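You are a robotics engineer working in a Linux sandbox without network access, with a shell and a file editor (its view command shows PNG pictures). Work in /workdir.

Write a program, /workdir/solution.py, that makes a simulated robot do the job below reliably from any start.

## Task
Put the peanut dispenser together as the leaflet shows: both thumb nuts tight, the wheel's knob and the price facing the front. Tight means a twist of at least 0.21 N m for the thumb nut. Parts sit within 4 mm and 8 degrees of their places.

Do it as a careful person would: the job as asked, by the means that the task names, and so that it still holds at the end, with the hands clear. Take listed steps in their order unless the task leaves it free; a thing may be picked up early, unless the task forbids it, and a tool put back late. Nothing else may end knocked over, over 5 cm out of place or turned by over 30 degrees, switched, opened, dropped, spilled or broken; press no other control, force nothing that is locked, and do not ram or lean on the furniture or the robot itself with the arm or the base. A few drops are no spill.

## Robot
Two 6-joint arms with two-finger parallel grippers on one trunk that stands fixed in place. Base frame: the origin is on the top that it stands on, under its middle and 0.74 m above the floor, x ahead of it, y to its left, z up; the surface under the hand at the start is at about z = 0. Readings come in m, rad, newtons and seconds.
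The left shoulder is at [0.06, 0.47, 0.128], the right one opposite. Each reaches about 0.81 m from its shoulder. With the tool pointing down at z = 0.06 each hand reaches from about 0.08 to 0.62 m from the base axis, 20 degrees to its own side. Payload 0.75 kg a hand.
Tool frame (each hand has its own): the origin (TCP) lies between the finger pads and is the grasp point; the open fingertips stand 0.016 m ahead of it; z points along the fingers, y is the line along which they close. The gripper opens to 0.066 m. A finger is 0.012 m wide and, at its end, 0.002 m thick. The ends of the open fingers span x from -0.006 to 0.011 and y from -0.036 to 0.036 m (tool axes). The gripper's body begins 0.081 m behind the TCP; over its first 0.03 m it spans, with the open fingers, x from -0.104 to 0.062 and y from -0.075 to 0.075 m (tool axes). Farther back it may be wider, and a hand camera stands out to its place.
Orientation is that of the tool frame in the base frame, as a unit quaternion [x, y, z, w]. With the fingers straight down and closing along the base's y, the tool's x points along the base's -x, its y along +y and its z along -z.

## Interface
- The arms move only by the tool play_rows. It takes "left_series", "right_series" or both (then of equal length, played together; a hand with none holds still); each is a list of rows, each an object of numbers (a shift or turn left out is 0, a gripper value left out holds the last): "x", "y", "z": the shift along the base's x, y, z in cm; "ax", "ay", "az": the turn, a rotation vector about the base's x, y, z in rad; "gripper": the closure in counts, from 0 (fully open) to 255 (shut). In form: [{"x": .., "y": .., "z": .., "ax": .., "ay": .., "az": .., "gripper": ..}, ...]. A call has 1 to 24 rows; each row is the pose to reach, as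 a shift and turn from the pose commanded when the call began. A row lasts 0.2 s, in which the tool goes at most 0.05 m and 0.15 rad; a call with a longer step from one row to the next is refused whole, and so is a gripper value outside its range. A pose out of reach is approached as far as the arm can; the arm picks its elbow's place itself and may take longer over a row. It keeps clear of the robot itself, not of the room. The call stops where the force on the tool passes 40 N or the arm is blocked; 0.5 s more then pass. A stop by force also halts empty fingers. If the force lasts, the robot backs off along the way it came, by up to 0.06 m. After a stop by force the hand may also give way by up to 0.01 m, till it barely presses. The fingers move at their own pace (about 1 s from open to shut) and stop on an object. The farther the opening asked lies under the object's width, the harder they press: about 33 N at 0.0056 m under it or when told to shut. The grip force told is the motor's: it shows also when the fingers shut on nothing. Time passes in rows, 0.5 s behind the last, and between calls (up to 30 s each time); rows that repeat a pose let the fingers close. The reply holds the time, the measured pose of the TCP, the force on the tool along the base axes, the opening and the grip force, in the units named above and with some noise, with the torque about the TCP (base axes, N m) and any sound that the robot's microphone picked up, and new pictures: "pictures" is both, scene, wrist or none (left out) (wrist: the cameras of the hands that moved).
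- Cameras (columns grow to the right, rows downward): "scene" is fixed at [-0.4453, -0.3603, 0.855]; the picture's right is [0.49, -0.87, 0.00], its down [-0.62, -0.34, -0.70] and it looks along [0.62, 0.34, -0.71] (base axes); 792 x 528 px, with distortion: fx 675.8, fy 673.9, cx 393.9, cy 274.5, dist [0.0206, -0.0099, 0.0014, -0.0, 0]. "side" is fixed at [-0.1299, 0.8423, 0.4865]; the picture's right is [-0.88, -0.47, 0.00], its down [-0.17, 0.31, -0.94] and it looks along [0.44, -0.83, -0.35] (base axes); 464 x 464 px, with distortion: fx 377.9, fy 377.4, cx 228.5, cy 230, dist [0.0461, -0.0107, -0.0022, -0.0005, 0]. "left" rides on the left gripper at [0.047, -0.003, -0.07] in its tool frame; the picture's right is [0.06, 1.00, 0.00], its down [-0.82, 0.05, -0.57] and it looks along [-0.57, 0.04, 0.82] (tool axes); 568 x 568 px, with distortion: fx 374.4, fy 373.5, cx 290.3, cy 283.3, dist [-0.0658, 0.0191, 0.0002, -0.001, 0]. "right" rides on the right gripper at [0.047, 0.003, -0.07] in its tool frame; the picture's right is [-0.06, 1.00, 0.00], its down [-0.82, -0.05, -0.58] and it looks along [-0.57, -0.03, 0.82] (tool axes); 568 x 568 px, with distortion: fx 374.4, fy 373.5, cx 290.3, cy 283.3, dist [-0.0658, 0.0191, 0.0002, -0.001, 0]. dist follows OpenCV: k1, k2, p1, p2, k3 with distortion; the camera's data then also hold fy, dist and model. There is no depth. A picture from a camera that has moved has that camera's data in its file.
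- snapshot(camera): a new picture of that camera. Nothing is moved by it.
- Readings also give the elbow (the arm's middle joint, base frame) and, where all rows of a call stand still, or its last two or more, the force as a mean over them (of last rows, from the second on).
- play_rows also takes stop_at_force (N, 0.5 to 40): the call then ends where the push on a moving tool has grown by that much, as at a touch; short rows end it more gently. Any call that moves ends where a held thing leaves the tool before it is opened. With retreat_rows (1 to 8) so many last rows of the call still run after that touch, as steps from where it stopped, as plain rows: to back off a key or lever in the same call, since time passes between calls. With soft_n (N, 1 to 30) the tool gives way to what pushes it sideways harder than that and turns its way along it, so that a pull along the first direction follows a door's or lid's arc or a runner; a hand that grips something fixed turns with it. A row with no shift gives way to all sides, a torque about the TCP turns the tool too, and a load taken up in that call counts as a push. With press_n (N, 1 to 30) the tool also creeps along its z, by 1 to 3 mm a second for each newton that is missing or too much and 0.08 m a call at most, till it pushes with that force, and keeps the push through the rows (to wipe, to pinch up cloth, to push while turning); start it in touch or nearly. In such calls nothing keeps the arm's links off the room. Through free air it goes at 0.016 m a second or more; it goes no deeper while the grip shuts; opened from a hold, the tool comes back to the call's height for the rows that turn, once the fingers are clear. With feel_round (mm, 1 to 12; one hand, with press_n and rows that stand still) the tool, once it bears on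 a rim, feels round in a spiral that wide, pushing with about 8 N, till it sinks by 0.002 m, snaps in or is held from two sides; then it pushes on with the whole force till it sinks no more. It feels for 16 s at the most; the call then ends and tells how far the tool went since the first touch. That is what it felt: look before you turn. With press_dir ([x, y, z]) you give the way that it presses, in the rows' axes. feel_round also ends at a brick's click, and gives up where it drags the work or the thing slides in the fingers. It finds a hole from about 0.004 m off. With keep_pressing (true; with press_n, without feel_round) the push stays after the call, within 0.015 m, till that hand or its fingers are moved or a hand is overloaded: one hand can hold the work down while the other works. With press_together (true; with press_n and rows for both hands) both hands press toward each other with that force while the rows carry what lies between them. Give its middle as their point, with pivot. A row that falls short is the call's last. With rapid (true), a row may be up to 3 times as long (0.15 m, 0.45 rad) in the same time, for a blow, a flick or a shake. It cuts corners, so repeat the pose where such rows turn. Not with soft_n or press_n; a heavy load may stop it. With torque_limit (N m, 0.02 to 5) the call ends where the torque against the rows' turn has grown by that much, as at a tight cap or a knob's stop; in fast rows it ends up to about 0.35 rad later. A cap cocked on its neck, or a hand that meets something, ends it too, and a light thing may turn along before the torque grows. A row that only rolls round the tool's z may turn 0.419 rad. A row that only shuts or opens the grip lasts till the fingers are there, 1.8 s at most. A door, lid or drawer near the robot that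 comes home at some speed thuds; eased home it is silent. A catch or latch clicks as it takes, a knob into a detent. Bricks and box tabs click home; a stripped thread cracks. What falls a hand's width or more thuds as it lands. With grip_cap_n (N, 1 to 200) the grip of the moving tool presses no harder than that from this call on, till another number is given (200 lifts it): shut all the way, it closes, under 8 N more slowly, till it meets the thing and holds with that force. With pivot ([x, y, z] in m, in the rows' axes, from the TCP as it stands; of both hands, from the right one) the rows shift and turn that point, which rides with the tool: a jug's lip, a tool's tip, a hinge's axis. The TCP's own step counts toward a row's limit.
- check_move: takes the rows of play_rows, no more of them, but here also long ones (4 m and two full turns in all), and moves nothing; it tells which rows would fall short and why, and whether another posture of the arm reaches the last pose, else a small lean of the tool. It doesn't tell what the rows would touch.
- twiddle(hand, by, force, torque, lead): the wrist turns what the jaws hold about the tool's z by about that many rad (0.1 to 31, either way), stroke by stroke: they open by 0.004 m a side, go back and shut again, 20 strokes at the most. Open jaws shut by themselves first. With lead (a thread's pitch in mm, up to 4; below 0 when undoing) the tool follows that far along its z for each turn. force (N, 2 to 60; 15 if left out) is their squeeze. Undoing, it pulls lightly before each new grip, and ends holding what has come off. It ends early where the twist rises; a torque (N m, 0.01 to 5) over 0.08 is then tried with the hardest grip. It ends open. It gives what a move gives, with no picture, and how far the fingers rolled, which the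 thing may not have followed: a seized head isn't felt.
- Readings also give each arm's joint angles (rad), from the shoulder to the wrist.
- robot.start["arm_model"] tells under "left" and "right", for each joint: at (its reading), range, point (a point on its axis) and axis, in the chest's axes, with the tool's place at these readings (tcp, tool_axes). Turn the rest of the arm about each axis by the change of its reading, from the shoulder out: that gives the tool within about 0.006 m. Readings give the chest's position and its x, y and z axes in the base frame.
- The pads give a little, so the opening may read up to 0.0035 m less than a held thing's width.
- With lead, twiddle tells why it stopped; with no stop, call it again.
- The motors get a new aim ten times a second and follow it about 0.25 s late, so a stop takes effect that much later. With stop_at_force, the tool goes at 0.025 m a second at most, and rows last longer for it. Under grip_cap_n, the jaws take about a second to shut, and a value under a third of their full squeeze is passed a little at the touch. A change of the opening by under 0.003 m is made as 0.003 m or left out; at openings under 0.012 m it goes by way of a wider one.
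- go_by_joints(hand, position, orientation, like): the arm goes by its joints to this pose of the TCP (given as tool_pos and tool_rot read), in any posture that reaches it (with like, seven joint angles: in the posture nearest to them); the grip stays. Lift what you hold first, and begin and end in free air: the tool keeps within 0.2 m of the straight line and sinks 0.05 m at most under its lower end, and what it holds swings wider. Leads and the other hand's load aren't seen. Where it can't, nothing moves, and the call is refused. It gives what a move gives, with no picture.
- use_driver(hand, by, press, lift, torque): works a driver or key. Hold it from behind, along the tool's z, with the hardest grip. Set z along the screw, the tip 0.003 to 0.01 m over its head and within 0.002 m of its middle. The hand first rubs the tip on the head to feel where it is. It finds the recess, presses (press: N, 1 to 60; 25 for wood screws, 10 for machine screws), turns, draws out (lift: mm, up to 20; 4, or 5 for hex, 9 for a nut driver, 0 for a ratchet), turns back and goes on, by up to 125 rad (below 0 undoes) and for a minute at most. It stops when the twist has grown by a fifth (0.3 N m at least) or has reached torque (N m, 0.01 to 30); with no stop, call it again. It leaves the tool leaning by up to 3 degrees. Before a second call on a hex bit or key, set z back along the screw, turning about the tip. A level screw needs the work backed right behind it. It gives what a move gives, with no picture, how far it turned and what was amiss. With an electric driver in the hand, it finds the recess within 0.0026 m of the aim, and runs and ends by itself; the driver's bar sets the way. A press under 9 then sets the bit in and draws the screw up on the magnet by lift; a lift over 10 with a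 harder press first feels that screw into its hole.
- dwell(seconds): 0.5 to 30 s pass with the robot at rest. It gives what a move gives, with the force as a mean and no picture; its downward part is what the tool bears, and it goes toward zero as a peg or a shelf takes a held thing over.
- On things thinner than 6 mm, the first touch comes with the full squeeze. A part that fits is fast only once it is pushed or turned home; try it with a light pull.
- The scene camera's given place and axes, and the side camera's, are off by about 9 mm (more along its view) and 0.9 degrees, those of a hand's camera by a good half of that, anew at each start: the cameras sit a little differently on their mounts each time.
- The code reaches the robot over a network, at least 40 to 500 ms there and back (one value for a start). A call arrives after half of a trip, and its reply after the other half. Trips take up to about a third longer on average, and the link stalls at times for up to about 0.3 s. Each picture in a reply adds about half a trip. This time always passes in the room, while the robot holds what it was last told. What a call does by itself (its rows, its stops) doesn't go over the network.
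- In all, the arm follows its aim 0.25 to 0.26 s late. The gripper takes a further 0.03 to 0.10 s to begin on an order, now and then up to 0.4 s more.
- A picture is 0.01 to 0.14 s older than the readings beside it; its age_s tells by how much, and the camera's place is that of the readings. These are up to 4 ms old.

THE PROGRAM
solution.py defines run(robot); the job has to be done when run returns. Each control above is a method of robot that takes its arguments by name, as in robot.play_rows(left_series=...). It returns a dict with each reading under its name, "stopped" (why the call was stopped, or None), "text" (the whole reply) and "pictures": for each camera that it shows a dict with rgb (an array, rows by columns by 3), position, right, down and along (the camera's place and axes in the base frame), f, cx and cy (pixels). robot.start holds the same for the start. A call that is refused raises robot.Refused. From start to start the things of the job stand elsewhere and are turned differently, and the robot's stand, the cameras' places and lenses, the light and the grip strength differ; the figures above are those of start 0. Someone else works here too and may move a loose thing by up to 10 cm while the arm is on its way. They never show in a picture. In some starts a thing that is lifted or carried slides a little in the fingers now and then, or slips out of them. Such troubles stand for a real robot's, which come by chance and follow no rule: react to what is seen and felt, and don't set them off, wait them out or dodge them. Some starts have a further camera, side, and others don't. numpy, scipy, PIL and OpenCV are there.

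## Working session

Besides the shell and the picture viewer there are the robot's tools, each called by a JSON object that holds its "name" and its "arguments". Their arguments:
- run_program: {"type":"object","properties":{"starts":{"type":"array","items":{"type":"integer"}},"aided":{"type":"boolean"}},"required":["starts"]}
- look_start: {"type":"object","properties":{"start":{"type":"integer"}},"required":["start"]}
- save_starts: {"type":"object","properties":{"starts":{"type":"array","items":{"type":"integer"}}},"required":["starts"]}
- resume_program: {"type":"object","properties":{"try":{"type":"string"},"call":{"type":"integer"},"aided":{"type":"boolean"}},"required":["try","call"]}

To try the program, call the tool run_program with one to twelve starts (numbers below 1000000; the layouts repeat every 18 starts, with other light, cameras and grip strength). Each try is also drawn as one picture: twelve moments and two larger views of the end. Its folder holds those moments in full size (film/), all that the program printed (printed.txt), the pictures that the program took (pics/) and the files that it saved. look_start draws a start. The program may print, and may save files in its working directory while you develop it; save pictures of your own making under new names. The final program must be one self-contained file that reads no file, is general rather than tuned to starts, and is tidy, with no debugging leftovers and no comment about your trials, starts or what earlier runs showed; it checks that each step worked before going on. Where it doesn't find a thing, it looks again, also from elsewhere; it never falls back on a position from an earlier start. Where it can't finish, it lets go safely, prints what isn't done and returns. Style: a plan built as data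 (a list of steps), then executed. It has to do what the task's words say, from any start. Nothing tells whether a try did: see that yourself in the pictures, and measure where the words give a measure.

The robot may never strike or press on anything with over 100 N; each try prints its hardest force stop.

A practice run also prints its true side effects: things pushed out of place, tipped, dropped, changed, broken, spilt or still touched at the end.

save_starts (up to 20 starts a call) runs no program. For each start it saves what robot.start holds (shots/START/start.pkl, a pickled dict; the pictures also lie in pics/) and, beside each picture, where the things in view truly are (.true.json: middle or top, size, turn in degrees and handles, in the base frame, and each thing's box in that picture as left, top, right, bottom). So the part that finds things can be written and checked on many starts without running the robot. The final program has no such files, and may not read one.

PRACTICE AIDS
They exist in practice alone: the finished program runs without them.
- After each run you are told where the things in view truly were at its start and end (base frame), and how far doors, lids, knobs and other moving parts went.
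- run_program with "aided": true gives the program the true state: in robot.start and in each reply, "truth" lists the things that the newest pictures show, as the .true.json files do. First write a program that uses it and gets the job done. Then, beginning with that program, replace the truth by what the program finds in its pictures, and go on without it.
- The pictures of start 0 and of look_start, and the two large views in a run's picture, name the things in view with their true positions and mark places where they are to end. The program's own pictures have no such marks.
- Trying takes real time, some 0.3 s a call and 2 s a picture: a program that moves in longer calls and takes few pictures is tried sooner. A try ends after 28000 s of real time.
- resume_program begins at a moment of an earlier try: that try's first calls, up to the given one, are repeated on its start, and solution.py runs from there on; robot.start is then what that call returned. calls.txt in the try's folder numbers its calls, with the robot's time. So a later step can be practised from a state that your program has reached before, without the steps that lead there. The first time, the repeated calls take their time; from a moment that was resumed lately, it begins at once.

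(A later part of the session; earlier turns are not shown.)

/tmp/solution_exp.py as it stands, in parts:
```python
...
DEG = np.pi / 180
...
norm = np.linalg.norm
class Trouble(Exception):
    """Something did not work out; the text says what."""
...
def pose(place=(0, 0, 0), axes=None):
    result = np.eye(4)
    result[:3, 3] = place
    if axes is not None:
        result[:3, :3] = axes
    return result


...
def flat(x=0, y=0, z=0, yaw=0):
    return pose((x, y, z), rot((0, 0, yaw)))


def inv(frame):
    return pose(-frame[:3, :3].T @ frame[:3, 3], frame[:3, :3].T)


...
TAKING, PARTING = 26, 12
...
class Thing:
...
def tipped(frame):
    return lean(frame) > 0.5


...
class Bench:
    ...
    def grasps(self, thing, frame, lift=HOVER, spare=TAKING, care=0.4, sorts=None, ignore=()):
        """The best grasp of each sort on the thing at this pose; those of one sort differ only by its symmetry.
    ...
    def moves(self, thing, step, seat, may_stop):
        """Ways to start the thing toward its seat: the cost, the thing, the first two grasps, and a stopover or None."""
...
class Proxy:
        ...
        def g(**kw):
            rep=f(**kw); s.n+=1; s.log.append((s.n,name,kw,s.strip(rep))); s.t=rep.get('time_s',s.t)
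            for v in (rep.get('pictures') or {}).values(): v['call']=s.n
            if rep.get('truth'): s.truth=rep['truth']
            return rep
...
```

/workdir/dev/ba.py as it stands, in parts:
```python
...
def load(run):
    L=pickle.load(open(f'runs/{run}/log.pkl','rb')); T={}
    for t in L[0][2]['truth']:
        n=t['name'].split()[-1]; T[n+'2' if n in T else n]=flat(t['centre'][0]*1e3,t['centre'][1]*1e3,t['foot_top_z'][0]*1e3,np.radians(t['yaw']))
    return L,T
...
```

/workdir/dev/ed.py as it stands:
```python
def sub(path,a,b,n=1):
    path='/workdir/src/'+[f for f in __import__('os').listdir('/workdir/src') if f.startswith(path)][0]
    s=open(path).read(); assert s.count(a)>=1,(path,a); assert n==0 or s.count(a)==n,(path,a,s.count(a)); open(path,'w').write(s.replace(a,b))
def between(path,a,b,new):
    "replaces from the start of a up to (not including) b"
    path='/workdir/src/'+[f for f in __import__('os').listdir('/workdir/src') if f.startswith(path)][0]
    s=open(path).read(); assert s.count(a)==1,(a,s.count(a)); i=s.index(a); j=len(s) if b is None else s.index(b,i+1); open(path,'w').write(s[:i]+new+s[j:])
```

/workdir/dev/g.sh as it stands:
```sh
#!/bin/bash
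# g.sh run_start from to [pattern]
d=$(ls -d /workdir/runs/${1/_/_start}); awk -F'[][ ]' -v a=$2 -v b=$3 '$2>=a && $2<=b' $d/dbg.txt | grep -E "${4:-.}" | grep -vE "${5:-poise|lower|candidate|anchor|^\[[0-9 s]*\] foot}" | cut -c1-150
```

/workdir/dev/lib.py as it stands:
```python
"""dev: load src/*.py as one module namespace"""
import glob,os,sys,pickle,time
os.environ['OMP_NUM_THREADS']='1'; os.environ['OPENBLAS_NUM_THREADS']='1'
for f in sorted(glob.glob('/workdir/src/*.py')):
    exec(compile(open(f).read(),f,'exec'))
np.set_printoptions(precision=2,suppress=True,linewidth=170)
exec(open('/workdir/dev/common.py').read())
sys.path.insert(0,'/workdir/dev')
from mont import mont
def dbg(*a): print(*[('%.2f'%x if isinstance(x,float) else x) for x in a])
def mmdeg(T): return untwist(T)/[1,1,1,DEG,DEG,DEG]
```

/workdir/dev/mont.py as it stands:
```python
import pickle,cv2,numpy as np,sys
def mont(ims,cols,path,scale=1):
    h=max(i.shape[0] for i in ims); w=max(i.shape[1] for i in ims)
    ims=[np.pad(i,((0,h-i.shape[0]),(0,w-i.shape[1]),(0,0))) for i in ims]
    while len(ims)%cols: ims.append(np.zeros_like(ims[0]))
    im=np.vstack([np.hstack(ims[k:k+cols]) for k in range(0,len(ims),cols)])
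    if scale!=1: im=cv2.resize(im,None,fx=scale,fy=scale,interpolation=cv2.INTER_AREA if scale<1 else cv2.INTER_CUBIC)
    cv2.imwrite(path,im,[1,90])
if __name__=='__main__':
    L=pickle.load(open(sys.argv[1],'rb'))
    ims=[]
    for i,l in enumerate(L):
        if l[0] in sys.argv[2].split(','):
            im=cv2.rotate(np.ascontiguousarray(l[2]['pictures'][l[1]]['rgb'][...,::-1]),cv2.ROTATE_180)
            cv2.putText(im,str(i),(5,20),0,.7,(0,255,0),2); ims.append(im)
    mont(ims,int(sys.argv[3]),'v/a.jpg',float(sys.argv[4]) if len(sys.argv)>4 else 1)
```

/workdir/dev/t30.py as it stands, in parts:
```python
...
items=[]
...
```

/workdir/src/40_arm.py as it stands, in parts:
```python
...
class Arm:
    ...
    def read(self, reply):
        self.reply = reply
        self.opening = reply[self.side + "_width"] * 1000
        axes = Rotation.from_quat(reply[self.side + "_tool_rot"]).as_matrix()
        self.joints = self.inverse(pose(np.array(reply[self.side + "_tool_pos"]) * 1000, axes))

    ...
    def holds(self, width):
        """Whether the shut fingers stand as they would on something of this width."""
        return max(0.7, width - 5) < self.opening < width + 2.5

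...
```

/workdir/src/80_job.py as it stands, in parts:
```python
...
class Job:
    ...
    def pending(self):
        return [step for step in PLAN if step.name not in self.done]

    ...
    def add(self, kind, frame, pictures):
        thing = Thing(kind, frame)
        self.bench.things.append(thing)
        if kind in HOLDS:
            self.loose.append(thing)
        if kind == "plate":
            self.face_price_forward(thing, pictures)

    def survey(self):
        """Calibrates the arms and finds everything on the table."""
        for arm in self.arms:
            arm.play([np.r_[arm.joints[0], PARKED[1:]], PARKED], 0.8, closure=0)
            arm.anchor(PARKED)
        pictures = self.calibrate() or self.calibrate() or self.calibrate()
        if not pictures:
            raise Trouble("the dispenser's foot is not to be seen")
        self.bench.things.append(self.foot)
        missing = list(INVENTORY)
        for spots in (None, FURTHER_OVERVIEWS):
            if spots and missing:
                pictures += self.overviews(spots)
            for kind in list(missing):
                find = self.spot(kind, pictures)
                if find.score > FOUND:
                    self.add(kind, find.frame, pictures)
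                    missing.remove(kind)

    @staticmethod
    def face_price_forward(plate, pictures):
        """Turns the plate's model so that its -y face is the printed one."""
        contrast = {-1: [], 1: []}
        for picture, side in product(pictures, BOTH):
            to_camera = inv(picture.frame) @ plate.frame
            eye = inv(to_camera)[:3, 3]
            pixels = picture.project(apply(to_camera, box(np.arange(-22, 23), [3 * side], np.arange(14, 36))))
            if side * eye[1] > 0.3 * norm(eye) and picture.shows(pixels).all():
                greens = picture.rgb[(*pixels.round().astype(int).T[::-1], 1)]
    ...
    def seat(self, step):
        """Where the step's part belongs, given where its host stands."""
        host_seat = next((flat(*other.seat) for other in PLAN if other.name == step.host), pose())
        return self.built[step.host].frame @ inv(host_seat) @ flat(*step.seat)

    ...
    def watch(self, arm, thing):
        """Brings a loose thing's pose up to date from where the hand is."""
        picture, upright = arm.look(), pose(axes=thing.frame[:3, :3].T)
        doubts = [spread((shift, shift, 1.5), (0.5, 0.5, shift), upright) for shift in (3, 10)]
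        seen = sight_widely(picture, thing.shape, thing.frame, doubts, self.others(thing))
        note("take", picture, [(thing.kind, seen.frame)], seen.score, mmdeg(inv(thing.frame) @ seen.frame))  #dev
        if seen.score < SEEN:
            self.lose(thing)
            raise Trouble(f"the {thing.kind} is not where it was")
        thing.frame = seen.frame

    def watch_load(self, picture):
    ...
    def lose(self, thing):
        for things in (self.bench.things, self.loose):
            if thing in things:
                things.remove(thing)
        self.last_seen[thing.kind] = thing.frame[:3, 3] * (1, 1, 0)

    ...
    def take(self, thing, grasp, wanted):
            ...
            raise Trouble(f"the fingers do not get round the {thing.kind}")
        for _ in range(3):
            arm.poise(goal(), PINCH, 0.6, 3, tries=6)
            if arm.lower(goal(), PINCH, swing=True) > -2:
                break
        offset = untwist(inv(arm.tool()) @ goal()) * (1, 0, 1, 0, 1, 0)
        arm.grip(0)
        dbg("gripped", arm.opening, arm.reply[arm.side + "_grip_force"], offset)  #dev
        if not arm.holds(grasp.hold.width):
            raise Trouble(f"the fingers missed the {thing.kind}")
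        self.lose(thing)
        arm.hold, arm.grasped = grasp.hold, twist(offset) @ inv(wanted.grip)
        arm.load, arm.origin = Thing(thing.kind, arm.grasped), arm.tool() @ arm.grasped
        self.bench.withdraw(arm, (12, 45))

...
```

```bash
cd /workdir && cat src/60_world.py
```

```text
# ---------------------------------------------------------------- the bench and the ways across it

STEADY_ELBOW = 1.45
TAKING, PARTING = 26, 12
HOVER, FAR = 65, 40
LOW, HIGH = 120, 270
AXLE = box([0], (-28, 28), [17.2])


@dataclass(eq=False)
class Thing:
    kind: str
    frame: np.ndarray

    @property
    def shape(self):
        return SHAPES[self.kind]

    @property
    def cloud(self):
        return apply(self.frame, self.shape.cloud)


@dataclass
class Grasp:
    """How an arm holds a part at some place. `grip` is the tool's pose in the part's frame."""
    arm: Arm
    hold: Hold
    tilt: float
    grip: np.ndarray
    cost: float


@lru_cache(maxsize=None)
def grips(kind, righting):
    """Each hold, heading and tilt in which the hand's body clears the part, with the tool's pose in its frame."""
    found = []
    for hold in RIGHTING_HOLDS.get(kind, ()) if righting else HOLDS[kind]:
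        body = hand_spheres(hold.width)[FINGERS:]
        for bearing, tilt in product(hold.headings, hold.tilts):
            grip = turn(z=bearing * DEG) @ pose(hold.point) @ DOWN @ turn(y=tilt * DEG) @ pose(-PINCH)
            if (SHAPES[kind].distance(apply(grip, body[:, :3])) - body[:, 3]).min() > 4.5:
                found.append((hold, bearing, tilt, grip))
    return found


def rests(kind):
    """The poses in which a thing may be found: on the drying board if it is kept there, upright, or tipped over."""
    on_board = [flat(z=ON_THE_BOARD[kind])] if kind in ON_THE_BOARD else []
    turns = [turn(x * DEG, y * DEG) for x, y in TIPPED.get(kind, ())]
    corners = [apply(t, SHAPES[kind].hull.points) for t in turns]
    return on_board + [pose()] + [pose(-c.min(0) - np.ptp(c, axis=0) * (0.5, 0.5, 0)) @ t for t, c in zip(turns, corners)]


def tipped(frame):
    return lean(frame) > 0.5


def approach(frame, grip):
    """The direction from which the hand comes: from above, or along its fingers if the part has tipped over."""
    return -(frame @ grip)[:3, 2] if tipped(frame) else UP


def carried(arm):
    return Thing(arm.load.kind, arm.tool() @ arm.load.frame)


def misfit(thing, seat):
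    """How far the thing's middle is beside its place in the seat, and how far any of it is too high."""
    local, shape = inv(seat) @ thing.frame, thing.shape
    marks = AXLE if thing.kind == "wheel" else shape.cloud
    return norm((apply(local, shape.middle) - shape.middle)[:2]), (apply(local, marks) - marks)[:, 2].max()


def best_pair(picks, places):
    """The cost of the best way from one place to another, and its grasps at both ends."""
    pairs = [(picks[sort].cost + places[sort].cost, picks[sort], places[sort]) for sort in picks if sort in places]
    return min(pairs, key=lambda pair: pair[0], default=(np.inf, None, None))


class Bench:
    """Where the things are, and which poses and ways keep clear of them.

    Up to the `ceiling` things may stand that have not been seen, so that space counts as cramped.
    """

    def __init__(self, arms):
        self.arms, self.ceiling = arms, 0
        self.things = [Thing("mast", pose())]
        self.things += [Thing(kind, flat(*arm.shoulder[:2])) for arm in arms for kind in ("arm base", "arm's berth")]

    def gaps(self, spheres, ignore=(), table=True):
        """How far each sphere is from the table and the things on it, up to FAR."""
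        shape, spheres = spheres.shape[:-1], spheres.reshape(-1, 4)
        heights = spheres[:, 2] - spheres[:, 3] if table else np.full(len(spheres), np.inf)
        least = np.minimum(heights, (heights - self.ceiling).clip(6, FAR))
        for thing in self.things:
            if thing not in ignore:
                local = apply(inv(thing.frame), spheres[:, :3])
                near = norm(local - local.clip(thing.shape.low, thing.shape.high), axis=1) - spheres[:, 3] < least
                if near.any():
                    least[near] = np.minimum(least[near], thing.shape.distance(local[near]) - spheres[near, 3])
        return least.reshape(shape)

    def room(self, arm, frames, opening, load=None):
        """The least gap that the arm and its load leave at each of these tool poses."""
        spheres = np.array([arm.spheres(frame, opening) for frame in frames])
        if load is not None:
            carried = np.array([apply(frame, load.cloud) for frame in frames])
            spheres = np.concatenate([spheres, np.pad(carried, ((0, 0), (0, 0), (0, 1)), constant_values=5)], axis=1)
        return self.gaps(spheres).min(1)

    def clearance(self, arm, frame, opening, way=UP, ignore=()):
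        """The least gaps that the fingertips and the rest of the arm leave on their way to this tool pose."""
        gaps = self.gaps(np.array([arm.spheres(pose(way * z) @ frame, opening) for z in (0, 20, 40, HOVER)]), ignore)
        return gaps[:, :TIPS].min(), gaps[:, TIPS:].min()

    def route(self, arm, goal):
        """Joint angles that lead the arm to the joint angles `goal` on a short way that keeps well clear of all."""
        def room(joints):
            return self.room(arm, [arm.tool(q) for q in joints], arm.opening, arm.load)

        def length(steps):
            return norm(steps * (450, 450, 350, 150, 200, 60), axis=-1)

        def cost(a, b):
            joints = np.linspace(a, b, 2 + int(length(b - a) / 15))
            gaps = room(joints)
            least = np.min([gap - 2 + 0.1 * length(joints - end) for end, gap in ends], axis=0).clip(max=5)
            return np.inf if (gaps < least).any() else length(b - a) * (1 + np.mean((4 - gaps / 8).clip(0) ** 3))

        def detours(q, guesses):
            frame = arm.tool(q)
            inward = (arm.shoulder - frame[:3, 3]) * (1, 1, 0)
            shifts = [inward / norm(inward) * back + UP * up for back in (0, 70, 180) for up in (0, 30, 70, 130, 240)]
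            shifts += [-frame[:3, 2] * back for back in (40, 100)]
            shifted = [arm.joints_for(pose(s) @ frame) for s in shifts[1:] if arm.ease(pose(s) @ frame) > 0]
            swung = [q - SHOULDER * lift for lift in (0.12, 0.3, 0.55)]
            swung += list(RANDOM.normal(q - SHOULDER * 0.3, 0.2, (guesses, 6)))
            legs = [(cost(q, aim), aim) for aim in [q] + shifted + list(np.clip(swung, LOWEST, HIGHEST))]
            return [leg for leg in legs if leg[0] < np.inf]

        ends = list(zip((arm.joints, goal), room([arm.joints, goal])))
        for guesses in (0, 50) if ends[1][1] > 0 else ():
            pairs = product(detours(arm.joints, guesses), detours(goal, guesses))
            best, way = np.inf, None
            for bound, a, b in sorted(((p + q + length(b - a), a, b) for (p, a), (q, b) in pairs), key=lambda w: w[0]):
                if bound >= best:
                    break
                total = bound - length(b - a) + cost(a, b)
                if total < best:
                    best, way = total, [a, b, goal]
            if way:
                dbg("   route", best, ends[0][1], ends[1][1], min(room(np.linspace(a, b, 20)).min() for a, b in zip([arm.joints] + way, way)))  #dev
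                return way
        raise Trouble(f"the {arm.side} arm has no clear way")

    def travel(self, arm, goal):
        """Takes the arm to the joint angles, after the other one has got out of the way."""
        for other in self.arms:
            if other is not arm:
                self.park(other)
        self.go(arm, goal)

    def park(self, arm):
        if not arm.parked:
            self.go(arm, PARKED)

    def go(self, arm, goal):
        arm.trim = pose()
        way = [arm.joints] + self.route(arm, goal)
        for before, aim in zip(way, way[1:]):
            if norm(aim - before) > 1e-3:
                arm.sweep(aim)

    def withdraw(self, arm, heights=(10, 25, HOVER)):
        """Lifts the hand straight up from its work, as far as the arm can and as there is room overhead."""
        def room(frame):
            return self.gaps(arm.spheres(frame, arm.opening)[TIPS:]).min()

        for frame in [raised(arm.tool(), height) for height in heights]:
            if arm.ease(frame) > -0.03 and room(frame) > min(4, room(arm.tool()) - 1):
                arm.glide(frame, PINCH)

    def widen(self, arm):
        """Opens the fingers as far as there is room."""
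        openings = np.arange(OPEN, arm.opening + 2, -5)
        if len(openings):
            arm.grip(max(openings, key=lambda opening: min(6, *self.room(arm, [arm.tool()], opening))))

    def viewpoint(self, arm, spot, distance, slant, side):
        """Joint angles at which the camera sees the spot past the fingers, if there are any.

        The line of sight should lean by `slant` degrees, and run `side` degrees off the arm's own way.
        """
        outward = np.arctan2(*(spot - arm.shoulder)[1::-1])
        sight = arm.stated_mount[:3, 3] + distance * np.array([-np.sin(22 * DEG), 0, np.cos(22 * DEG)])
        choices = sorted(product(range(-165, 166, 15), range(-20, 61, 5)),
                         key=lambda c: abs(c[0] - side) + 3 * abs(c[1] - slant))
        for bearing, leaning in choices:
            frame = flat(*spot, outward + bearing * DEG) @ DOWN @ turn(y=(22 - leaning) * DEG) @ pose(-sight)
            if arm.ease(frame) > 0.03 and self.room(arm, [frame], OPEN)[0] > 25:
                return arm.joints_for(frame)
        return None

    def view(self, arm, spot, distance, slant=0, side=0, ceiling=LOW):
        """A list with a picture of the spot, or an empty one if the arm cannot get a view of it."""
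        self.ceiling = ceiling
        try:
            joints = self.viewpoint(arm, np.array(spot, float), distance, slant, side)
            if joints is None:
                return []
            self.travel(arm, joints)
        finally:
            self.ceiling = 0
        arm.grip(OPEN)
        return [arm.look()]

    def grasps(self, thing, frame, lift=HOVER, spare=TAKING, care=0.4, sorts=None, ignore=()):
        """The best grasp of each sort on the thing at this pose; those of one sort differ only by its symmetry.

        The fingers open `spare` wider than the thing. A stretched arm is unsteady, which counts by `care`.
        """
        found = {}
        for arm, (hold, bearing, tilt, grip) in product(self.arms, grips(thing.kind, tipped(thing.frame))):
            sort, tool = (arm, hold, tilt, bearing % (360 // SYMMETRY.get(thing.kind, 1))), frame @ grip
            slant, way = lean(tool @ DOWN) / DEG, approach(frame, grip)
            if slant > 62 or sorts is not None and sort not in sorts:
                continue
            ease = min(arm.ease(pose(shift) @ tool) for shift in (0 * UP, lift * UP, lift * way))
            if ease <= 0:
                continue
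            stretch = max(0, STEADY_ELBOW - arm.joints_for(raised(tool, lift / 3))[2])
            cost = hold.cost + slant / 80 + 4 * max(0, 0.15 - ease) + care * stretch * (1 + 2 * stretch)
            if sort not in found or cost < found[sort].cost:
                tips, rest = self.clearance(arm, tool, hold.width + spare, way, [thing, *ignore])
                cost += max(0, 1 - tips / 7) + max(0, 1.5 - rest / 12) ** 2
                if tips > 0.5 and rest > 3 and (sort not in found or cost < found[sort].cost):
                    found[sort] = Grasp(arm, hold, tilt, grip, cost)
        return found

    def free_places(self, kind, near, ignore=(), rest=pose()):
        """Poses in which a thing of this kind could rest clear of all others, those next to `near` first."""
        size = norm(apply(rest, SHAPES[kind].cloud)[:, :2], axis=1).max()
        spots = sorted(box(range(80, 441, 30), range(-330, 331, 30), [0]), key=lambda spot: norm((spot - near)[:2]))
        yaws = np.arange(0, 360 / (1 if tipped(rest) else SYMMETRY.get(kind, 1)), 45) * DEG
        for spot in spots:
            if self.gaps(np.array([[*spot[:2], z, size] for z in (0, 50, 100)]), ignore, table=False).min() > 15:
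                yield from (flat(*spot, yaw) @ rest for yaw in yaws)

    def stopover(self, thing, picks, places):
        """The best free place to put the thing down on its way: the whole cost, the first two grasps, the pose."""
        best, ideal = (np.inf, None, None, None), sum(min(g.cost for g in end.values()) for end in (picks, places))
        sorts = {sort for end in (picks, places) for sort in sorted(end, key=lambda s: end[s].cost)[:12]}
        for frame in islice(self.free_places(thing.kind, (140, 0, 0), [thing]), 240):
            there = self.grasps(thing, frame, sorts=sorts)
            cost, pick, put = best_pair(picks, there)
            cost += best_pair(there, places)[0]
            if cost < best[0]:
                best = cost, pick, put, frame
            if cost < ideal + 0.8:
                break
        return best

    def moves(self, thing, step, seat, may_stop):
        """Ways to start the thing toward its seat: the cost, the thing, the first two grasps, and a stopover or None."""
        if tipped(thing.frame):
            cost, pick, put, frame = self.righting(thing)
            yield cost + 5, thing, pick, put, frame
            return
        picks = self.grasps(thing, thing.frame)
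        places = self.grasps(thing, seat, step.depth + 25, PARTING, care=2)
        places = {sort: grasp for sort, grasp in places.items() if grasp.tilt >= 0 or not step.blind}
        hides_seat = step.blind and norm((thing.frame - seat)[:3, 3]) < 100
        cost, pick, place = best_pair(picks, {} if hides_seat else places)
        yield cost, thing, pick, place, None
        if may_stop and picks and places and cost > 1:
            cost, pick, place, frame = self.stopover(thing, picks, places)
            yield cost + (1.5 if thing.kind == "plate" else 0.4), thing, pick, place, frame

    def righting(self, thing):
        """Two grasps and a free place that bring a tipped thing upright, or to where it can be turned further."""
        picks = self.grasps(thing, thing.frame)
        for rest in sorted(rests(thing.kind), key=lean) if picks else ():
            options = []
            sorts = {sort for sort, pick in picks.items() if abs(abs(pick.tilt) - lean(rest) / DEG) < 60}
            places = self.free_places(thing.kind, thing.frame[:3, 3], [thing], rest)
            for frame in islice(places, 0, 500, 3) if sorts and lean(rest) < lean(thing.frame) + 0.2 else ():
                cost, pick, put = best_pair(picks, self.grasps(thing, frame, sorts=sorts))
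                if tipped(rest) and cost < np.inf:
                    onward, most = self.grasps(thing, frame).values(), max(50, lean(rest) / DEG - 40)
                    cost += min((grasp.cost for grasp in onward if abs(grasp.tilt) < most), default=np.inf)
                if cost < np.inf:
                    options.append((cost, pick, put, frame))
                if len(options) == 30:
                    break
            if options:
                return min(options, key=lambda option: option[0])
        return np.inf, None, None, None

    def resting_place(self, arm):
        """The nearest free place where the arm can stand what it holds upright, or else the place it came from."""
        kind = arm.load.kind
        for place in self.free_places(kind, arm.tool()[:3, 3]):
            for yaw in np.arange(0, 2 * np.pi, 2 * np.pi / SYMMETRY.get(kind, 1)):
                tool = place @ flat(yaw=yaw) @ inv(arm.load.frame)
                if min(arm.ease(tool), arm.ease(raised(tool, HOVER))) > 0.1:
                    tips, others = self.clearance(arm, tool, arm.hold.width + TAKING)
                    if tips > -3 and others > 5:
                        return tool @ arm.load.frame
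        return arm.origin

    def way_to(self, thing, loose):
        """Which of the loose things keeps the hand off this one, and a grasp and a free place to move it by."""
        for other in sorted(loose, key=lambda other: norm((other.frame - thing.frame)[:2, 3]))[1:4]:
            if self.grasps(thing, thing.frame, ignore=[other]) and not tipped(other.frame):
                picks = self.grasps(other, other.frame)
                places = (frame for frame in self.free_places(other.kind, other.frame[:3, 3], [other])
                          if norm((frame - thing.frame)[:2, 3]) > 170)
                for frame in islice(places, 120 if picks else 0):
                    cost, pick, put = best_pair(picks, self.grasps(other, frame, sorts=picks))
                    if cost < 2 * min(grasp.cost for grasp in picks.values()) + 0.6:
                        return other, pick, put, frame
        raise Trouble(f"no hand can get at the {thing.kind}")
```

View /workdir/runs/030_start93/film.png

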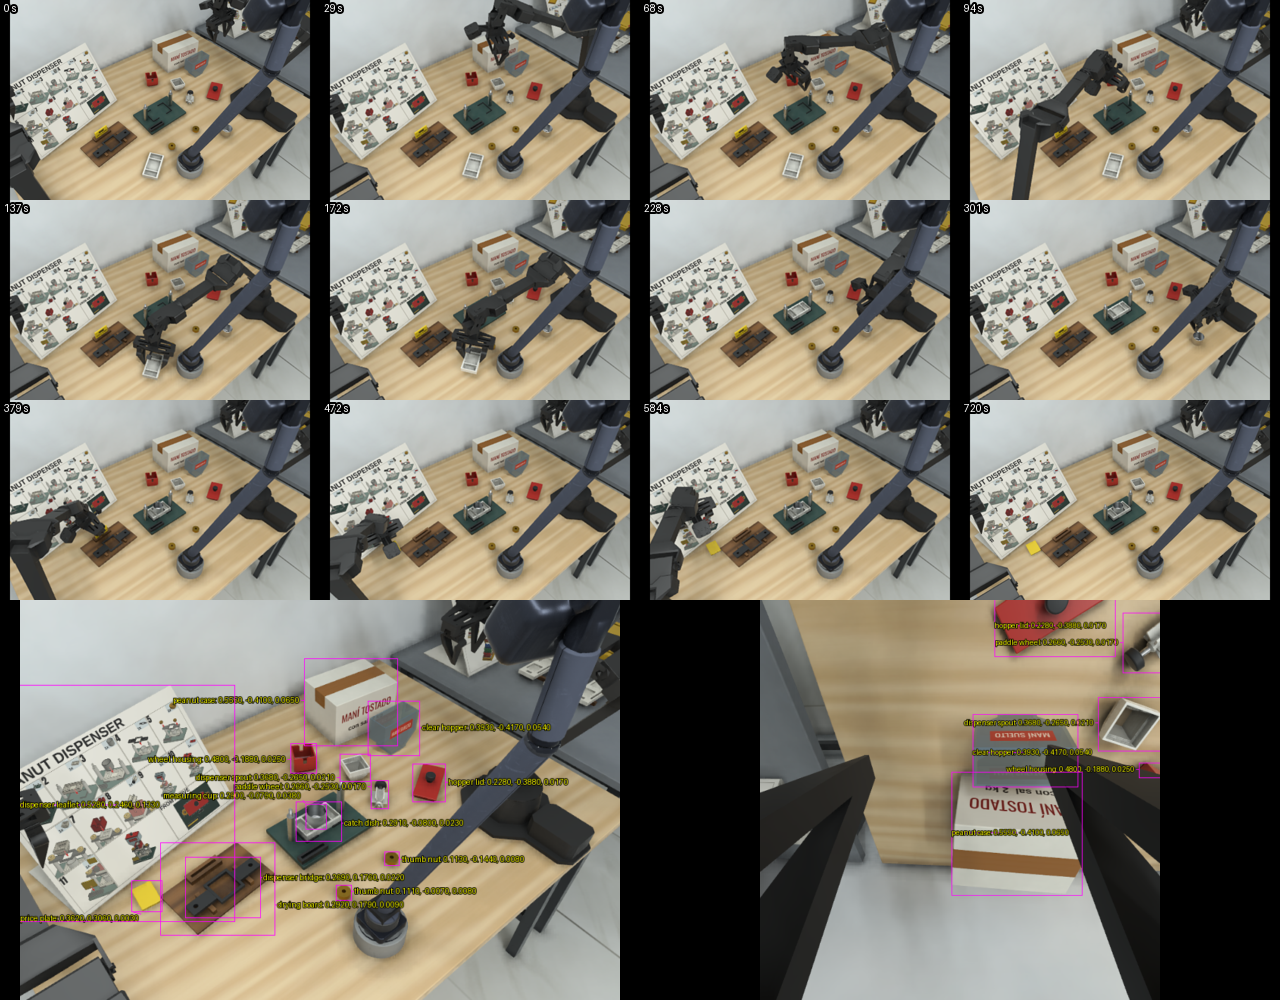

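```bash
cd /workdir && ls dev; cat > dev/t_plan.py <<'E'
exec(open('/workdir/dev/lib.py').read())
def load_job(path):
    st=pickle.load(open(path,'rb'))
    job=object.__new__(Job); job.arms=[object.__new__(Arm) for _ in range(2)]
    for a,d in zip(job.arms,st['arms']): a.trim=pose(); a.hold=a.load=None; a.__dict__.update(d); a.trim=pose()
    job.bench=object.__new__(Bench); job.bench.arms=job.arms; job.bench.ceiling=0
    job.bench.things=[Thing(*t) for t in st['things']]; job.loose=[job.bench.things[i] for i in st['loose']]
    job.built={n:job.bench.things[i] for n,i in st['built'].items()}; job.foot=job.built['foot']; job.done=st['done']; job.last_seen={}
    return job
def sorts(gs): return [(s[0].side,s[1].point[2],s[2],s[3],round(float(g.cost),2)) for s,g in gs.items()]
if __name__=='__main__':
  for path in sys.argv[1:]:
    job=load_job(path); step=job.pending[0]; b=job.bench
    print(path,step.name,[(a.errors[:6]/DEG).round(1) for a in job.arms])
    for thing in job.loose:
        if thing.kind==step.kind:
            print(' picks',sorts(b.grasps(thing,thing.frame)))
            print(' places',sorts(b.grasps(thing,job.seat(step),step.depth+25,PARTING,care=2)))
            for o in b.moves(thing,step,job.seat(step),True): print('  move',o[0],o[2] and (o[2].arm.side,o[2].tilt),o[4] if o[4] is None else o[4][:2,3])
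E
python dev/t_plan.py runs/030_start93/ck3.pkl runs/029_start75/ck2.pkl; grep -a -h "FETCH bridge" runs/0{24,25,26,28,29,30}_start*/dbg.txt | cut -d']' -f2- | sort | uniq -c | sort -k3 | cut -c1-100 | tail -70
```

```text
att.py
ba.py
ba2.py
base0.py
base1.py
build.py
common.py
e1.py
e2.py
e3.py
ed.py
falls.py
fing0.py
fing1.py
g.sh
grips.py
hosts.py
kin0.py
kin1.py
kin2.py
lib.py
mkfalls.py
models0.py
mont.py
mroom.py
mv.py
opt.py
ov.py
pic.py
rs.py
show.py
sumry.py
t1.py
t10.py
t11.py
t12.py
t13.py
t2.py
t20.py
t21.py
t22.py
t23.py
t24.py
t25.py
t26.py
t27.py
t28.py
t3.py
t30.py
t31.py
t32.py
t33.py
t4.py
t5.py
t6.py
t7.py
t8.py
t9.py
t_host.py
vis0.py
w_anchor.py
w_drop.py
w_exp.py
w_fall.py
w_feel.py
w_main.py
w_plate.py
w_survey.py
wrap.py
runs/030_start93/ck3.pkl bridge [array([ 0.3, -0.2, -0.3, -0.5,  1.7,  1.5]), array([ 1.3,  0.5, -0.8, -3.4,  0.6, -1.5])]
 picks [('left', 7.2, 0, 0, 1.86)]
 places [('left', 5, -20, 0, 2.03), ('left', 5, -30, 0, 0.98), ('left', 5, -40, 0, 0.79), ('left', 5, 20, 0, 1.89), ('left', 5, 30, 0, 0.92), ('left', 5, 40, 0, 0.51), ('left', 5, 50, 0, 0.64), ('right', 5, 0, 0, 0.0), ('right', 5, -10, 0, 0.13), ('right', 5, 10, 0, 0.13), ('right', 5, -20, 0, 0.25), ('right', 5, 20, 0, 0.25), ('right', 5, -30, 0, 0.37), ('right', 5, 30, 0, 0.37), ('right', 5, 40, 0, 0.5), ('right', 5, 50, 0, 0.64), ('right', 5, -40, 0, 0.75), ('right', 7.2, 0, 0, 1.0)]
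  move inf None None
  move inf None None
runs/029_start75/ck2.pkl bridge [array([ 0.4,  0.2, -0.5, -0.5,  1.8,  1.6]), array([ 1.3,  0.6, -1. , -3.4,  0.7, -1.4])]
 picks [('left', 5, 0, 0, 0.09), ('left', 5, -10, 0, 0.27), ('left', 5, 10, 0, 0.27), ('left', 5, -20, 0, 0.46), ('left', 5, 20, 0, 0.46), ('left', 5, -30, 0, 0.77), ('left', 5, 30, 0, 0.83), ('left', 5, -40, 0, 0.88), ('left', 5, 40, 0, 0.94), ('left', 7.2, 0, 0, 1.05), ('right', 5, -40, 0, 1.13)]
 places [('left', 5, -20, 0, 2.0), ('left', 5, -30, 0, 0.97), ('left', 5, -40, 0, 0.78), ('left', 5, 20, 0, 1.87), ('left', 5, 30, 0, 0.9), ('left', 5, 40, 0, 0.5), ('left', 5, 50, 0, 0.64), ('right', 5, 0, 0, 0.0), ('right', 5, -10, 0, 0.13), ('right', 5, 10, 0, 0.13), ('right', 5, -20, 0, 0.25), ('right', 5, 20, 0, 0.25), ('right', 5, -30, 0, 0.37), ('right', 5, 30, 0, 0.37), ('right', 5, 40, 0, 0.5), ('right', 5, 50, 0, 0.68), ('right', 5, -40, 0, 0.75), ('right', 7.2, 0, 0, 1.0)]
  move 1.4383459430633545 ('left', 40) None
  move inf None None
      1  FETCH bridge bridge left tilt -30 [1.27, inf] None
      1  FETCH bridge bridge left tilt 10 [0.52] None
      1  FETCH bridge bridge left tilt 10 [0.63] None
      1  FETCH bridge bridge left tilt 30 [1.39, inf] None
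      1  FETCH bridge bridge left tilt 40 [1.07, inf] None
      1  FETCH bridge bridge left tilt 40 [1.11, inf] None
      1  FETCH bridge bridge left tilt 40 [1.15, inf] None
      1  FETCH bridge bridge left tilt 40 [1.2, inf] None
      2  FETCH bridge bridge left tilt 40 [1.21, inf] None
      1  FETCH bridge bridge left tilt 40 [1.22, inf] None
      1  FETCH bridge bridge left tilt 40 [1.23, inf] None
      1  FETCH bridge bridge left tilt 40 [1.24, inf] None
      2  FETCH bridge bridge left tilt 40 [1.25, inf] None
      1  FETCH bridge bridge left tilt 40 [1.26, inf] None
      2  FETCH bridge bridge left tilt 40 [1.28, inf] None
      2  FETCH bridge bridge left tilt 40 [1.29, inf] None
      1  FETCH bridge bridge left tilt 40 [1.3, inf] None
      1  FETCH bridge bridge left tilt 40 [1.31, inf] None
      1  FETCH bridge bridge left tilt 40 [1.32, inf] None
      1  FETCH bridge bridge left tilt 40 [1.34, inf] None
      1  FETCH bridge bridge left tilt 40 [1.36, inf] None
      2  FETCH bridge bridge left tilt 40 [1.38, inf] None
      1  FETCH bridge bridge left tilt 40 [1.4, inf] None
      1  FETCH bridge bridge left tilt 40 [1.43, inf] None
      2  FETCH bridge bridge left tilt 40 [1.44, inf] None
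      1  FETCH bridge bridge left tilt 40 [1.47, inf] None
      1  FETCH bridge bridge left tilt 40 [1.48, inf] None
      1  FETCH bridge bridge left tilt 40 [1.53, inf] None
      1  FETCH bridge bridge left tilt 40 [1.54, inf] None
      8  FETCH bridge plate left tilt 20 [inf, inf] [350. 330.]
```

```bash
cd /workdir && cat src/65_finder.py; for d in runs/0{24,25,26,28,29,30}_start*; do grep -a -h -E "found (board|plate|bridge)" $d/dbg.txt | head -3 | tr -d '[]' | awk -v d=$d '{s=s" | "$4" "$5" "$6" "$7" "$9; if($4=="board"){bx=$6;by=$7;h=$9*3.14159/180} if($4=="plate"){py=-sin(h)*($6-bx)+cos(h)*($7-by)}} END{print substr(d,6),s,py}'; done
```

```text
# ---------------------------------------------------------------- finding things

# How each kind shows from above: as patches of colour, each a box in the thing's own frame.
PATCHES = {
    "foot": [("green", box((-100, 100), (-70, 70), (0, 14)))],
    "board": [("brown", box((-100, 100), (-62, 62), (0, 6)))],
    "bridge": [("black", box((-85, 85), (-17, 17), (0, 8)))],
    "plate": [("yellow", box((-30, 30), (-4, 4), (0, 36)))],
    "case": [("brown", box((-100, 100), (-24, 24), (0, 131)))],
    "leaflet": [("not wood", box((-210, 210), (-92, 92), (0, 10))), ("dark", box((75, 175), (-85, -57), (0, 45)))],
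    "lid": [("red or dark", box((-61, 61), (-29, 29), (7, 11)))],
    "housing": [("red or dark", box((-28, 28), (-28, 28), (0, 48)))],
    "dish": [("pale", box((-50, 50), (-29, 29), (0, 18)))],
    "spout": [("pale", box((-28, 28), (-28, 28), (10, 42)))],
    "hopper": [("not wood", box((-60, 60), (-28, 28), (40, 90)))],
    "wheel": [("not wood", box((-17, 17), (-48, 24), (10, 24))), ("black", box((-13, 13), (-50, -37), (10, 24)))],
    "cup": [("not wood", box((-20, 20), (-20, 20), (0, 40)))],
    "nut": [("yellow", box((-13, 13), (-13, 13), (0, 15)))],
}
LOOKALIKE_TURN = {"foot": 180, "board": 180, "housing": 90}
RESTING, ASKEW, UNCALIBRATED = ((4, 4, 1.5), (0.5, 0.5, 5)), ((6, 6, 6), (6, 6, 10)), ((8, 8, 15), (3, 3, 4))
ALL = []  #dev
CELL = 4
GRID = np.stack(np.meshgrid(np.arange(-100, 800, CELL), np.arange(-700, 700, CELL), [0.0]), -1)[:, :, 0]


def colours(picture):
    """Masks of the colours that things have, judged against the wood of the table."""
    red, light, blue = np.log(cv2.GaussianBlur(picture.rgb, (0, 0), 1) + np.float32(4)).transpose(2, 0, 1)
    red, blue = red - light, blue - light
    wood = (abs(red - blue - 0.5) < 0.27) & (light > 4.5) & (picture.blocked == 0)
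    red, blue, light = (value - np.median(value[wood]) if wood.any() else value for value in (red, blue, light))
    yellow = blue + 0.9 * red < -0.22
    wood = (blue - red < 0.12) & (light > -0.6) & ~yellow
    return {"wood": wood, "not wood": ~wood, "yellow": yellow, "dark": light < -0.7,
            "green": (red < -0.27) & (light < -0.3),
            "brown": (light < -0.5) & (red > -0.2) | (red - blue > 0.3),
            "black": (light < -0.7) & (abs(red + 0.1) < 0.17),
            "red or dark": (red > 0.55) | (light < -0.8) & (red > -0.2),
            "pale": (blue - red > 0.12) & (red > -0.27) & (light > -1)}


def chart(colour, height, pictures, known):
    """A map from above of where the pictures show the colour at this height: 1 if all do, 0 if none does."""
    hits, seen = 0.027, 0.05
    for picture in pictures:
        to_camera, covered = inv(picture.frame), picture.blocked.copy()
        for thing in known:
            for solid in thing.shape.solids:
                picture.cover(covered, apply(to_camera @ thing.frame, solid))
        local = apply(to_camera, GRID + (0, 0, height))
        pixels = picture.project(local).astype(np.float32)
        weight = cv2.remap(1 - covered, pixels, None, cv2.INTER_NEAREST) * (400 / norm(local, axis=2)) ** 2
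        picture.masks = picture.masks or colours(picture)
        hits = hits + weight * cv2.remap(picture.masks[colour].view(np.uint8), pixels, None, cv2.INTER_NEAREST)
        seen = seen + weight
    return ((hits / seen) ** 2).astype(np.float32)


def pattern(corners):
    """A filter that answers to a patch with these corners and a clear rim round it."""
    half = int(abs(corners[:, :2]).max() / CELL) + 5
    patch = np.zeros((2 * half + 1, 2 * half + 1), np.uint8)
    cv2.fillConvexPoly(patch, cv2.convexHull(((corners[:, :2] / CELL + half) * 16).astype(np.int32)), 1, shift=4)
    rim = cv2.dilate(patch, np.ones((7, 7), np.uint8)) - patch
    return (patch / patch.sum() - rim / rim.sum()).astype(np.float32)


def candidates(kind, rest, pictures, known, count=4):
    """Places on the table where the kind's patches match best, when it lies in the pose `rest`."""
    period = 2 * np.pi / SYMMETRY.get(kind, 1) if lean(rest) < 0.1 else 2 * np.pi
    angles = np.arange(0, period, min(0.2, 18 / norm(SHAPES[kind].high - SHAPES[kind].low)))
    scores = 0
    patches = [(colour, apply(rest, corners)) for colour, corners in PATCHES[kind]]
    if tipped(rest):
        patches = [(patches[0][0], apply(rest, SHAPES[kind].cloud) * (0.95, 0.95, 0.7))]
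    for colour, corners in patches:
        seen = chart(colour, corners[:, 2].max() - 1, pictures, known)
        scores += np.array([cv2.filter2D(seen, -1, pattern(apply(flat(yaw=angle), corners))) for angle in angles])
    scores /= len(patches)
    wood = cv2.erode((chart("wood", 0, pictures, []) > 0.6).view(np.uint8), np.ones((5, 5), np.uint8))
    table = cv2.fillConvexPoly(np.zeros_like(wood), cv2.convexHull(cv2.findNonZero(wood)), 1) if wood.any() else 0
    best = scores.max(0) * np.where(table, 1, 0.7)
    for _ in range(count):
        row, column = np.unravel_index(best.argmax(), best.shape)
        yield float(best[row, column]), flat(*GRID[row, column], angles[scores[:, row, column].argmax()])
        best[norm(GRID - GRID[row, column], axis=2) < 35] = -1


def sight(picture, shape, frame, doubt, known=()):
    """Fits a shape near a pose in the base frame; the result is in the base frame too."""
    camera = picture.frame
    screens = [(thing.shape, inv(camera) @ thing.frame) for thing in known if norm((thing.frame - frame)[:2, 3]) < 350]
    found = fit(picture, shape, inv(camera) @ frame, doubt, screens)
    found.frame = rigid(camera @ found.frame)
    return found


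def sight_widely(picture, shape, frame, doubts, known=(), enough=0.88):
    """Fits within the first doubt; a fit within a later, wider one counts only if it is clearly better.

    A wide fit is made twice, since the ends of a long thing only show once its sides are found.
    """
    best = sight(picture, shape, frame, doubts[0], known)
    for doubt in doubts[1:]:
        guess = frame
        for _ in range(2):
            if best.score < enough:
                seen = sight(picture, shape, sight(picture, shape, guess, doubt, known).frame, doubts[0], known)
                guess, best = seen.frame, seen if seen.score > best.score + 0.07 else best
    return best


def best_views(pictures, shape, frame):
    """The pictures that show most of the shape at this pose, best first."""
    def worth(picture):
        local = apply(inv(picture.frame) @ frame, shape.cloud)
        return picture.shows(picture.project(local)).mean() ** 2 * 400 / norm(local.mean(0))
    return sorted((picture for picture in pictures if worth(picture) > 0.15), key=worth, reverse=True)


@dataclass
class Find:
    """A place for a thing. The `score` tells how well it fits there, the `evidence` how many edges that explains."""
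    frame: np.ndarray = None
    score: float = 0.0
    evidence: float = 0.0


def finds(kind, pictures, known, rest, leeways):
    """Likely places for a thing of this kind that lies as in `rest`, give or take the leeways."""
    shape, top = SHAPES[kind], 0
    doubts = [spread(*leeway, inv(rest)) for leeway in leeways]
    for match, guess in candidates(kind, rest, pictures, known):
        views = best_views(pictures, shape, guess @ rest)[:3]
        if not views or match < max(0.15, top - 0.35):
            continue
        starts = [guess @ flat(yaw=angle * DEG) for angle in {0, LOOKALIKE_TURN.get(kind, 0)}]
        if tipped(rest):
            tries = [sight(views[0], shape, guess @ flat(yaw=angle * DEG) @ rest, doubts[-1], known)
                     for angle in range(0, 360, 30)]
            starts = [level(seen.frame @ inv(rest)) for seen in sorted(tries, key=lambda seen: -seen.score)[:3]]
        for start in starts:
            fits = [sight_widely(view, shape, start @ rest, doubts, known, enough=0.7) for view in views]
            frame = min(fits, key=lambda f: sum(norm((f.frame - g.frame)[:3, 3]) for g in fits) - f.score).frame
            settled = level(frame @ inv(rest)) @ rest
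            if ASKEW not in leeways or apply(frame - settled, shape.cloud)[:, 2].max() < 6:
                frame = settled
            discord = np.mean([norm(apply(f.frame - frame, shape.middle)) for f in fits])
            score = (match + 2 * np.mean([f.score for f in fits])) / 3 - np.clip(0.03 * (discord - 2), 0, 0.08)
            dbg("   candidate", kind, lean(rest) / DEG, match, guess[:2, 3], [round(f.score, 2) for f in fits], discord, score)  #dev
            top = max(top, score)
            ALL.append(dict(frame=frame, score=score, match=match, rest=rest, discord=discord, fits=[(f.frame, f.score, f.count) for f in fits]))  #dev
            yield Find(frame, score, sum((f.score - 0.3) * f.count for f in fits))


def search(kind, pictures, known, rest=pose(), leeway=RESTING):
    """The best place for a thing of this kind that lies as in `rest`."""
    return max(finds(kind, pictures, known, rest, [leeway]), key=lambda find: find.score, default=Find())


def search_fallen(kind, pictures, known):
    """The best place for a thing that may lie any way up, or lean on something."""
    found = [find for rest in rests(kind) for find in finds(kind, pictures, known, rest, [RESTING, ASKEW])]
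    return max(found, key=lambda find: find.evidence, default=Find())


024_start59  
025_start60  
026_start61  | board 0.70 352.64 194.13 -93.03 | bridge 0.65 330.2 194.93 87.17 | plate 0.77 404.31 189.45 -93.46 51.8451
026_start62  | board 0.70 242.51 199.86 -90.35 | bridge 0.66 220.11 198.9 89.8 | plate 0.81 290.22 199.11 89.44 47.7137
026_start63  | board 0.69 432.09 254.99 -87.85 | bridge 0.66 409.51 254.02 92.39 | plate 0.67 481.45 256.58 -87.99 49.3849
026_start64  | board 0.68 338.94 199.19 -88.92 | bridge 0.66 316.3 197.92 90.98 | plate 0.81 388.8 198.57 90.43 49.8395
026_start65  | board 0.66 342.35 175.36 -89.59 | bridge 0.64 319.7 175.34 90.48 | plate 0.77 393.01 175.94 90.69 50.6629
026_start66  | board 0.68 254.86 204.46 -83.9 | bridge 0.64 232.25 202.59 96.2 | plate 0.81 302.86 210.97 -83.89 48.42
026_start67  | board 0.72 440.24 341.26 -90.96 | bridge 0.67 417.29 339.71 88.79 | plate 0.70 487.59 336.75 -92.35 47.4189
026_start68  | board 0.66 319.6 163.08 -85.5 | bridge 0.59 297.2 161.1 94.68 | plate 0.75 369.2 165.6 -85.92 49.6448
026_start69  | board 0.67 329.7 200.85 -80.75 | bridge 0.63 307.57 197.03 99.4 | plate 0.83 379.43 210.14 99.5 50.5766
026_start70  | board 0.69 299.41 207.75 -61.59 | bridge 0.65 279.78 196.91 118.28 | plate 0.86 342.35 230.35 -62.31 48.5211
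026_start71  | board 0.65 269.76 189.81 -104.39 | bridge 0.62 247.74 195.15 75.76 | plate 0.85 316.19 176.76 -104.56 48.2165
026_start72  | board 0.64 311.66 176.47 -92.45 | bridge 0.65 289.22 175.29 87.27 | plate 0.82 361.02 171.78 87.58 49.5154
028_start67  
029_start73  | board 0.67 401.08 217.14 -112.45 | bridge 0.61 380.3 225.44 67.77 | plate 0.70 445.32 199.03 67.26 47.803
029_start74  | board 0.69 235.81 200.67 -86.15 | bridge 0.62 213.53 198.98 93.98 | plate 0.66 283.97 208.27 -85.73 48.5616
029_start75  | board 0.69 287.18 178.4 -82.83 | bridge 0.65 264.77 175.22 97.29 | plate 0.82 336.7 184.6 -82.77 49.9066
029_start76  | board 0.69 315.68 198.65 -75.05 | bridge 0.69 293.04 192.1 105.03 | plate 0.66 361.67 210.71 -75.2 47.5445
029_start77  | board 0.69 408.35 205.21 -84.06 | bridge 0.70 385.92 202.55 96.22 | plate 0.67 457.06 208.88 -84.07 48.8283
029_start78  | board 0.66 331. 180.86 -87.09 | bridge 0.65 308.73 179.42 93.03 | plate 0.78 381.31 184.26 -86.85 50.4177
029_start79  | board 0.71 353.12 192.05 -93.1 | bridge 0.68 330.97 192.82 87.04 | plate 0.73 405.63 190.18 -92.96 52.5343
029_start80  | board 0.71 243.61 199.13 -90.22 | bridge 0.68 221.1 198.81 89.71 | plate 0.80 290.47 198.31 89.89 46.8628
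029_start81  | board 0.70 431.87 256.4 -87.9 | bridge 0.67 409.58 254.39 92.32 | plate 0.65 479. 257.81 92.02 47.15
029_start82  | board 0.67 338.73 198.1 -88.9 | bridge 0.69 316.23 198.13 91.16 | plate 0.80 389.48 198.63 90.64 50.7508
029_start83  | board 0.67 342.28 175.35 -89.58 | bridge 0.65 320.04 175.06 90.62 | plate 0.75 394.16 175.65 90.9 51.8808
029_start84  | board 0.68 254.69 203.88 -84.01 | bridge 0.68 232.49 201.54 96.3 | plate 0.78 303.57 210.62 -84.87 49.3165
030_start85  | board 0.70 442.29 338.26 -91.32 | bridge 0.63 419.09 337.66 88.39 | plate 0.66 488.16 335.84 86.69 45.9136
030_start86  | board 0.67 318.63 163.17 -85.45 | bridge 0.66 296.42 161.1 94.73 | plate 0.80 369. 165.81 -85.65 50.4207
030_start87  | board 0.68 331.54 199.97 -81. | bridge 0.63 309.58 196.13 99.23 | plate 0.80 381.13 207.11 98.69 50.0964
030_start88  | board 0.72 300.27 207.75 -61.42 | bridge 0.71 280.46 196.87 118.28 | plate 0.81 342.4 229.94 -61.67 47.6118
030_start89  | board 0.68 269.85 188.34 -104.13 | bridge 0.66 248.43 193.93 75.81 | plate 0.82 317.3 176.41 -104.64 48.9268
030_start90  | board 0.65 311.47 176.05 -92.41 | bridge 0.68 289.65 176.03 87.4 | plate 0.83 361.58 172.19 87.11 50.228
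030_start91  | board 0.70 401.46 216.66 -112.45 | bridge 0.66 380.57 225.08 67.83 | plate 0.70 446.92 197.26 67.37 49.4231
030_start92  | board 0.69 236.67 200.45 -86.13 | bridge 0.64 214.42 198.62 94.02 | plate 0.66 287.2 202.86 93.71 50.5774
030_start93  | board 0.64 287.03 178.95 97.31 | bridge 0.64 264.43 176.07 97.37 | plate 0.78 336.87 185.81 -82.66 -50.3078
030_start94  | board 0.66 315.95 198.75 -74.94 | bridge 0.69 293.92 192.52 104.94 | plate 0.83 363.81 210.46 -75.18 49.2588
030_start95  | board 0.67 408.79 204.52 -83.96 | bridge 0.66 386.46 202.28 96.32 | plate 0.64 457.79 210.12 -83.86 49.3172
030_start96  | board 0.68 330.96 180.6 -87.21 | bridge 0.64 308.63 179.2 92.93 | plate 0.73 381.52 181.92 -87.47 50.5643
```

```bash
cd /workdir && cat > /tmp/e.py <<'E'
exec(open('dev/ed.py').read())
sub('80','''                    self.add(kind, find.frame, pictures)
                    missing.remove(kind)

''','''                    self.add(kind, find.frame, pictures)
                    missing.remove(kind)
        if not {"board", "bridge"} & set(missing):
            self.orient_board()

    def orient_board(self):
        """The drying board looks much the same from either side; its rests are on the side where the bridge lies."""
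        board, bridge = (next(thing for thing in self.bench.things if thing.kind == kind) for kind in ("board", "bridge"))
        if (inv(board.frame) @ bridge.frame)[1, 3] > 0:
            board.frame = board.frame @ flat(yaw=np.pi)

''')
sub('80','''        if not arm.holds(grasp.hold.width):
            raise Trouble(f"the fingers missed the {thing.kind}")
        self.lose(thing)
''','''        self.lose(thing)
        if not arm.holds(grasp.hold.width):
            raise Trouble(f"the fingers missed the {thing.kind}")
''')
sub('60','''        for other in sorted(loose, key=lambda other: norm((other.frame - thing.frame)[:2, 3]))[1:4]:
            if self.grasps(thing, thing.frame, ignore=[other]) and not tipped(other.frame):
''','''        now = len(self.grasps(thing, thing.frame))
        for other in sorted(loose, key=lambda other: norm((other.frame - thing.frame)[:2, 3]))[1:4]:
            movable = other.kind != "plate" and not tipped(other.frame)
            if movable and len(self.grasps(thing, thing.frame, ignore=[other])) > now:
''')
E
python /tmp/e.py && python - <<'E'
import sys; sys.argv=['x']
exec(open('/workdir/dev/t_plan.py').read().replace("__name__=='__main__'","False"))
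job=load_job('/workdir/runs/030_start93/ck3.pkl'); job.orient_board(); step=job.pending[0]
thing=[t for t in job.loose if t.kind=='bridge'][0]
for o in job.bench.moves(thing,step,job.seat(step),True): print('  move',o[0],o[2] and (o[2].arm.side,o[2].tilt))
E
dev/g.sh 030_95 240 560 "STROKE|twists|TROUBLE|OFF" XXX | cut -c1-200 | tail -32
```

```text
  move 1.4150869395245949 ('left', 40)
  move inf None
[262 490s] TROUBLE the nut is not where it was
[323 604s] STROKE 7.60 0.00 29.20 2.47 [ 0.11 -0.04  7.46] q2 1.07
[338 636s] STROKE 6.41 0.00 28.80 2.47 [-0.57  0.27  5.51] q2 1.07
[354 670s] STROKE 5.44 0.00 27.00 2.47 [ 1.52 -0.6   9.66] q2 1.06
[366 699s] STROKE 4.40 0.00 27.00 2.47 [0.79 0.06 5.97] q2 1.07
[377 727s] STROKE 3.38 0.00 27.00 2.47 [ 1.04 -0.4   8.64] q2 1.07
[388 755s] STROKE 2.22 0.00 27.00 2.47 [ 0.39 -0.38  7.36] q2 1.08
[417 804s]    twists [ 0.    0.    0.01 -0.04  0.   -0.02  0.07  0.02  0.07  0.1   0.16]
[417 804s] STROKE 1.14 0.13 27.00 2.25 [-0.1   0.29  5.3 ] q2 1.08
[440 838s]    twists [ 0.   -0.04  0.04 -0.04 -0.04  0.01  0.03  0.07  0.07  0.12  0.17]
[440 838s] STROKE 0.31 0.15 27.00 -2.50 [-0.16 -2.27 13.49] q2 1.08
[466 869s]    twists [ 0.    0.22  0.26  0.18  0.21  0.17  0.17 -0.01 -0.03 -0.05 -0.01]
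[466 869s] STROKE 0.28 0.24 27.40 -2.51 [-0.46 -1.79 10.47] q2 1.06
[560 1044s] STROKE 7.59 0.00 27.00 2.47 [0.09 0.64 6.26] q2 1.37
```

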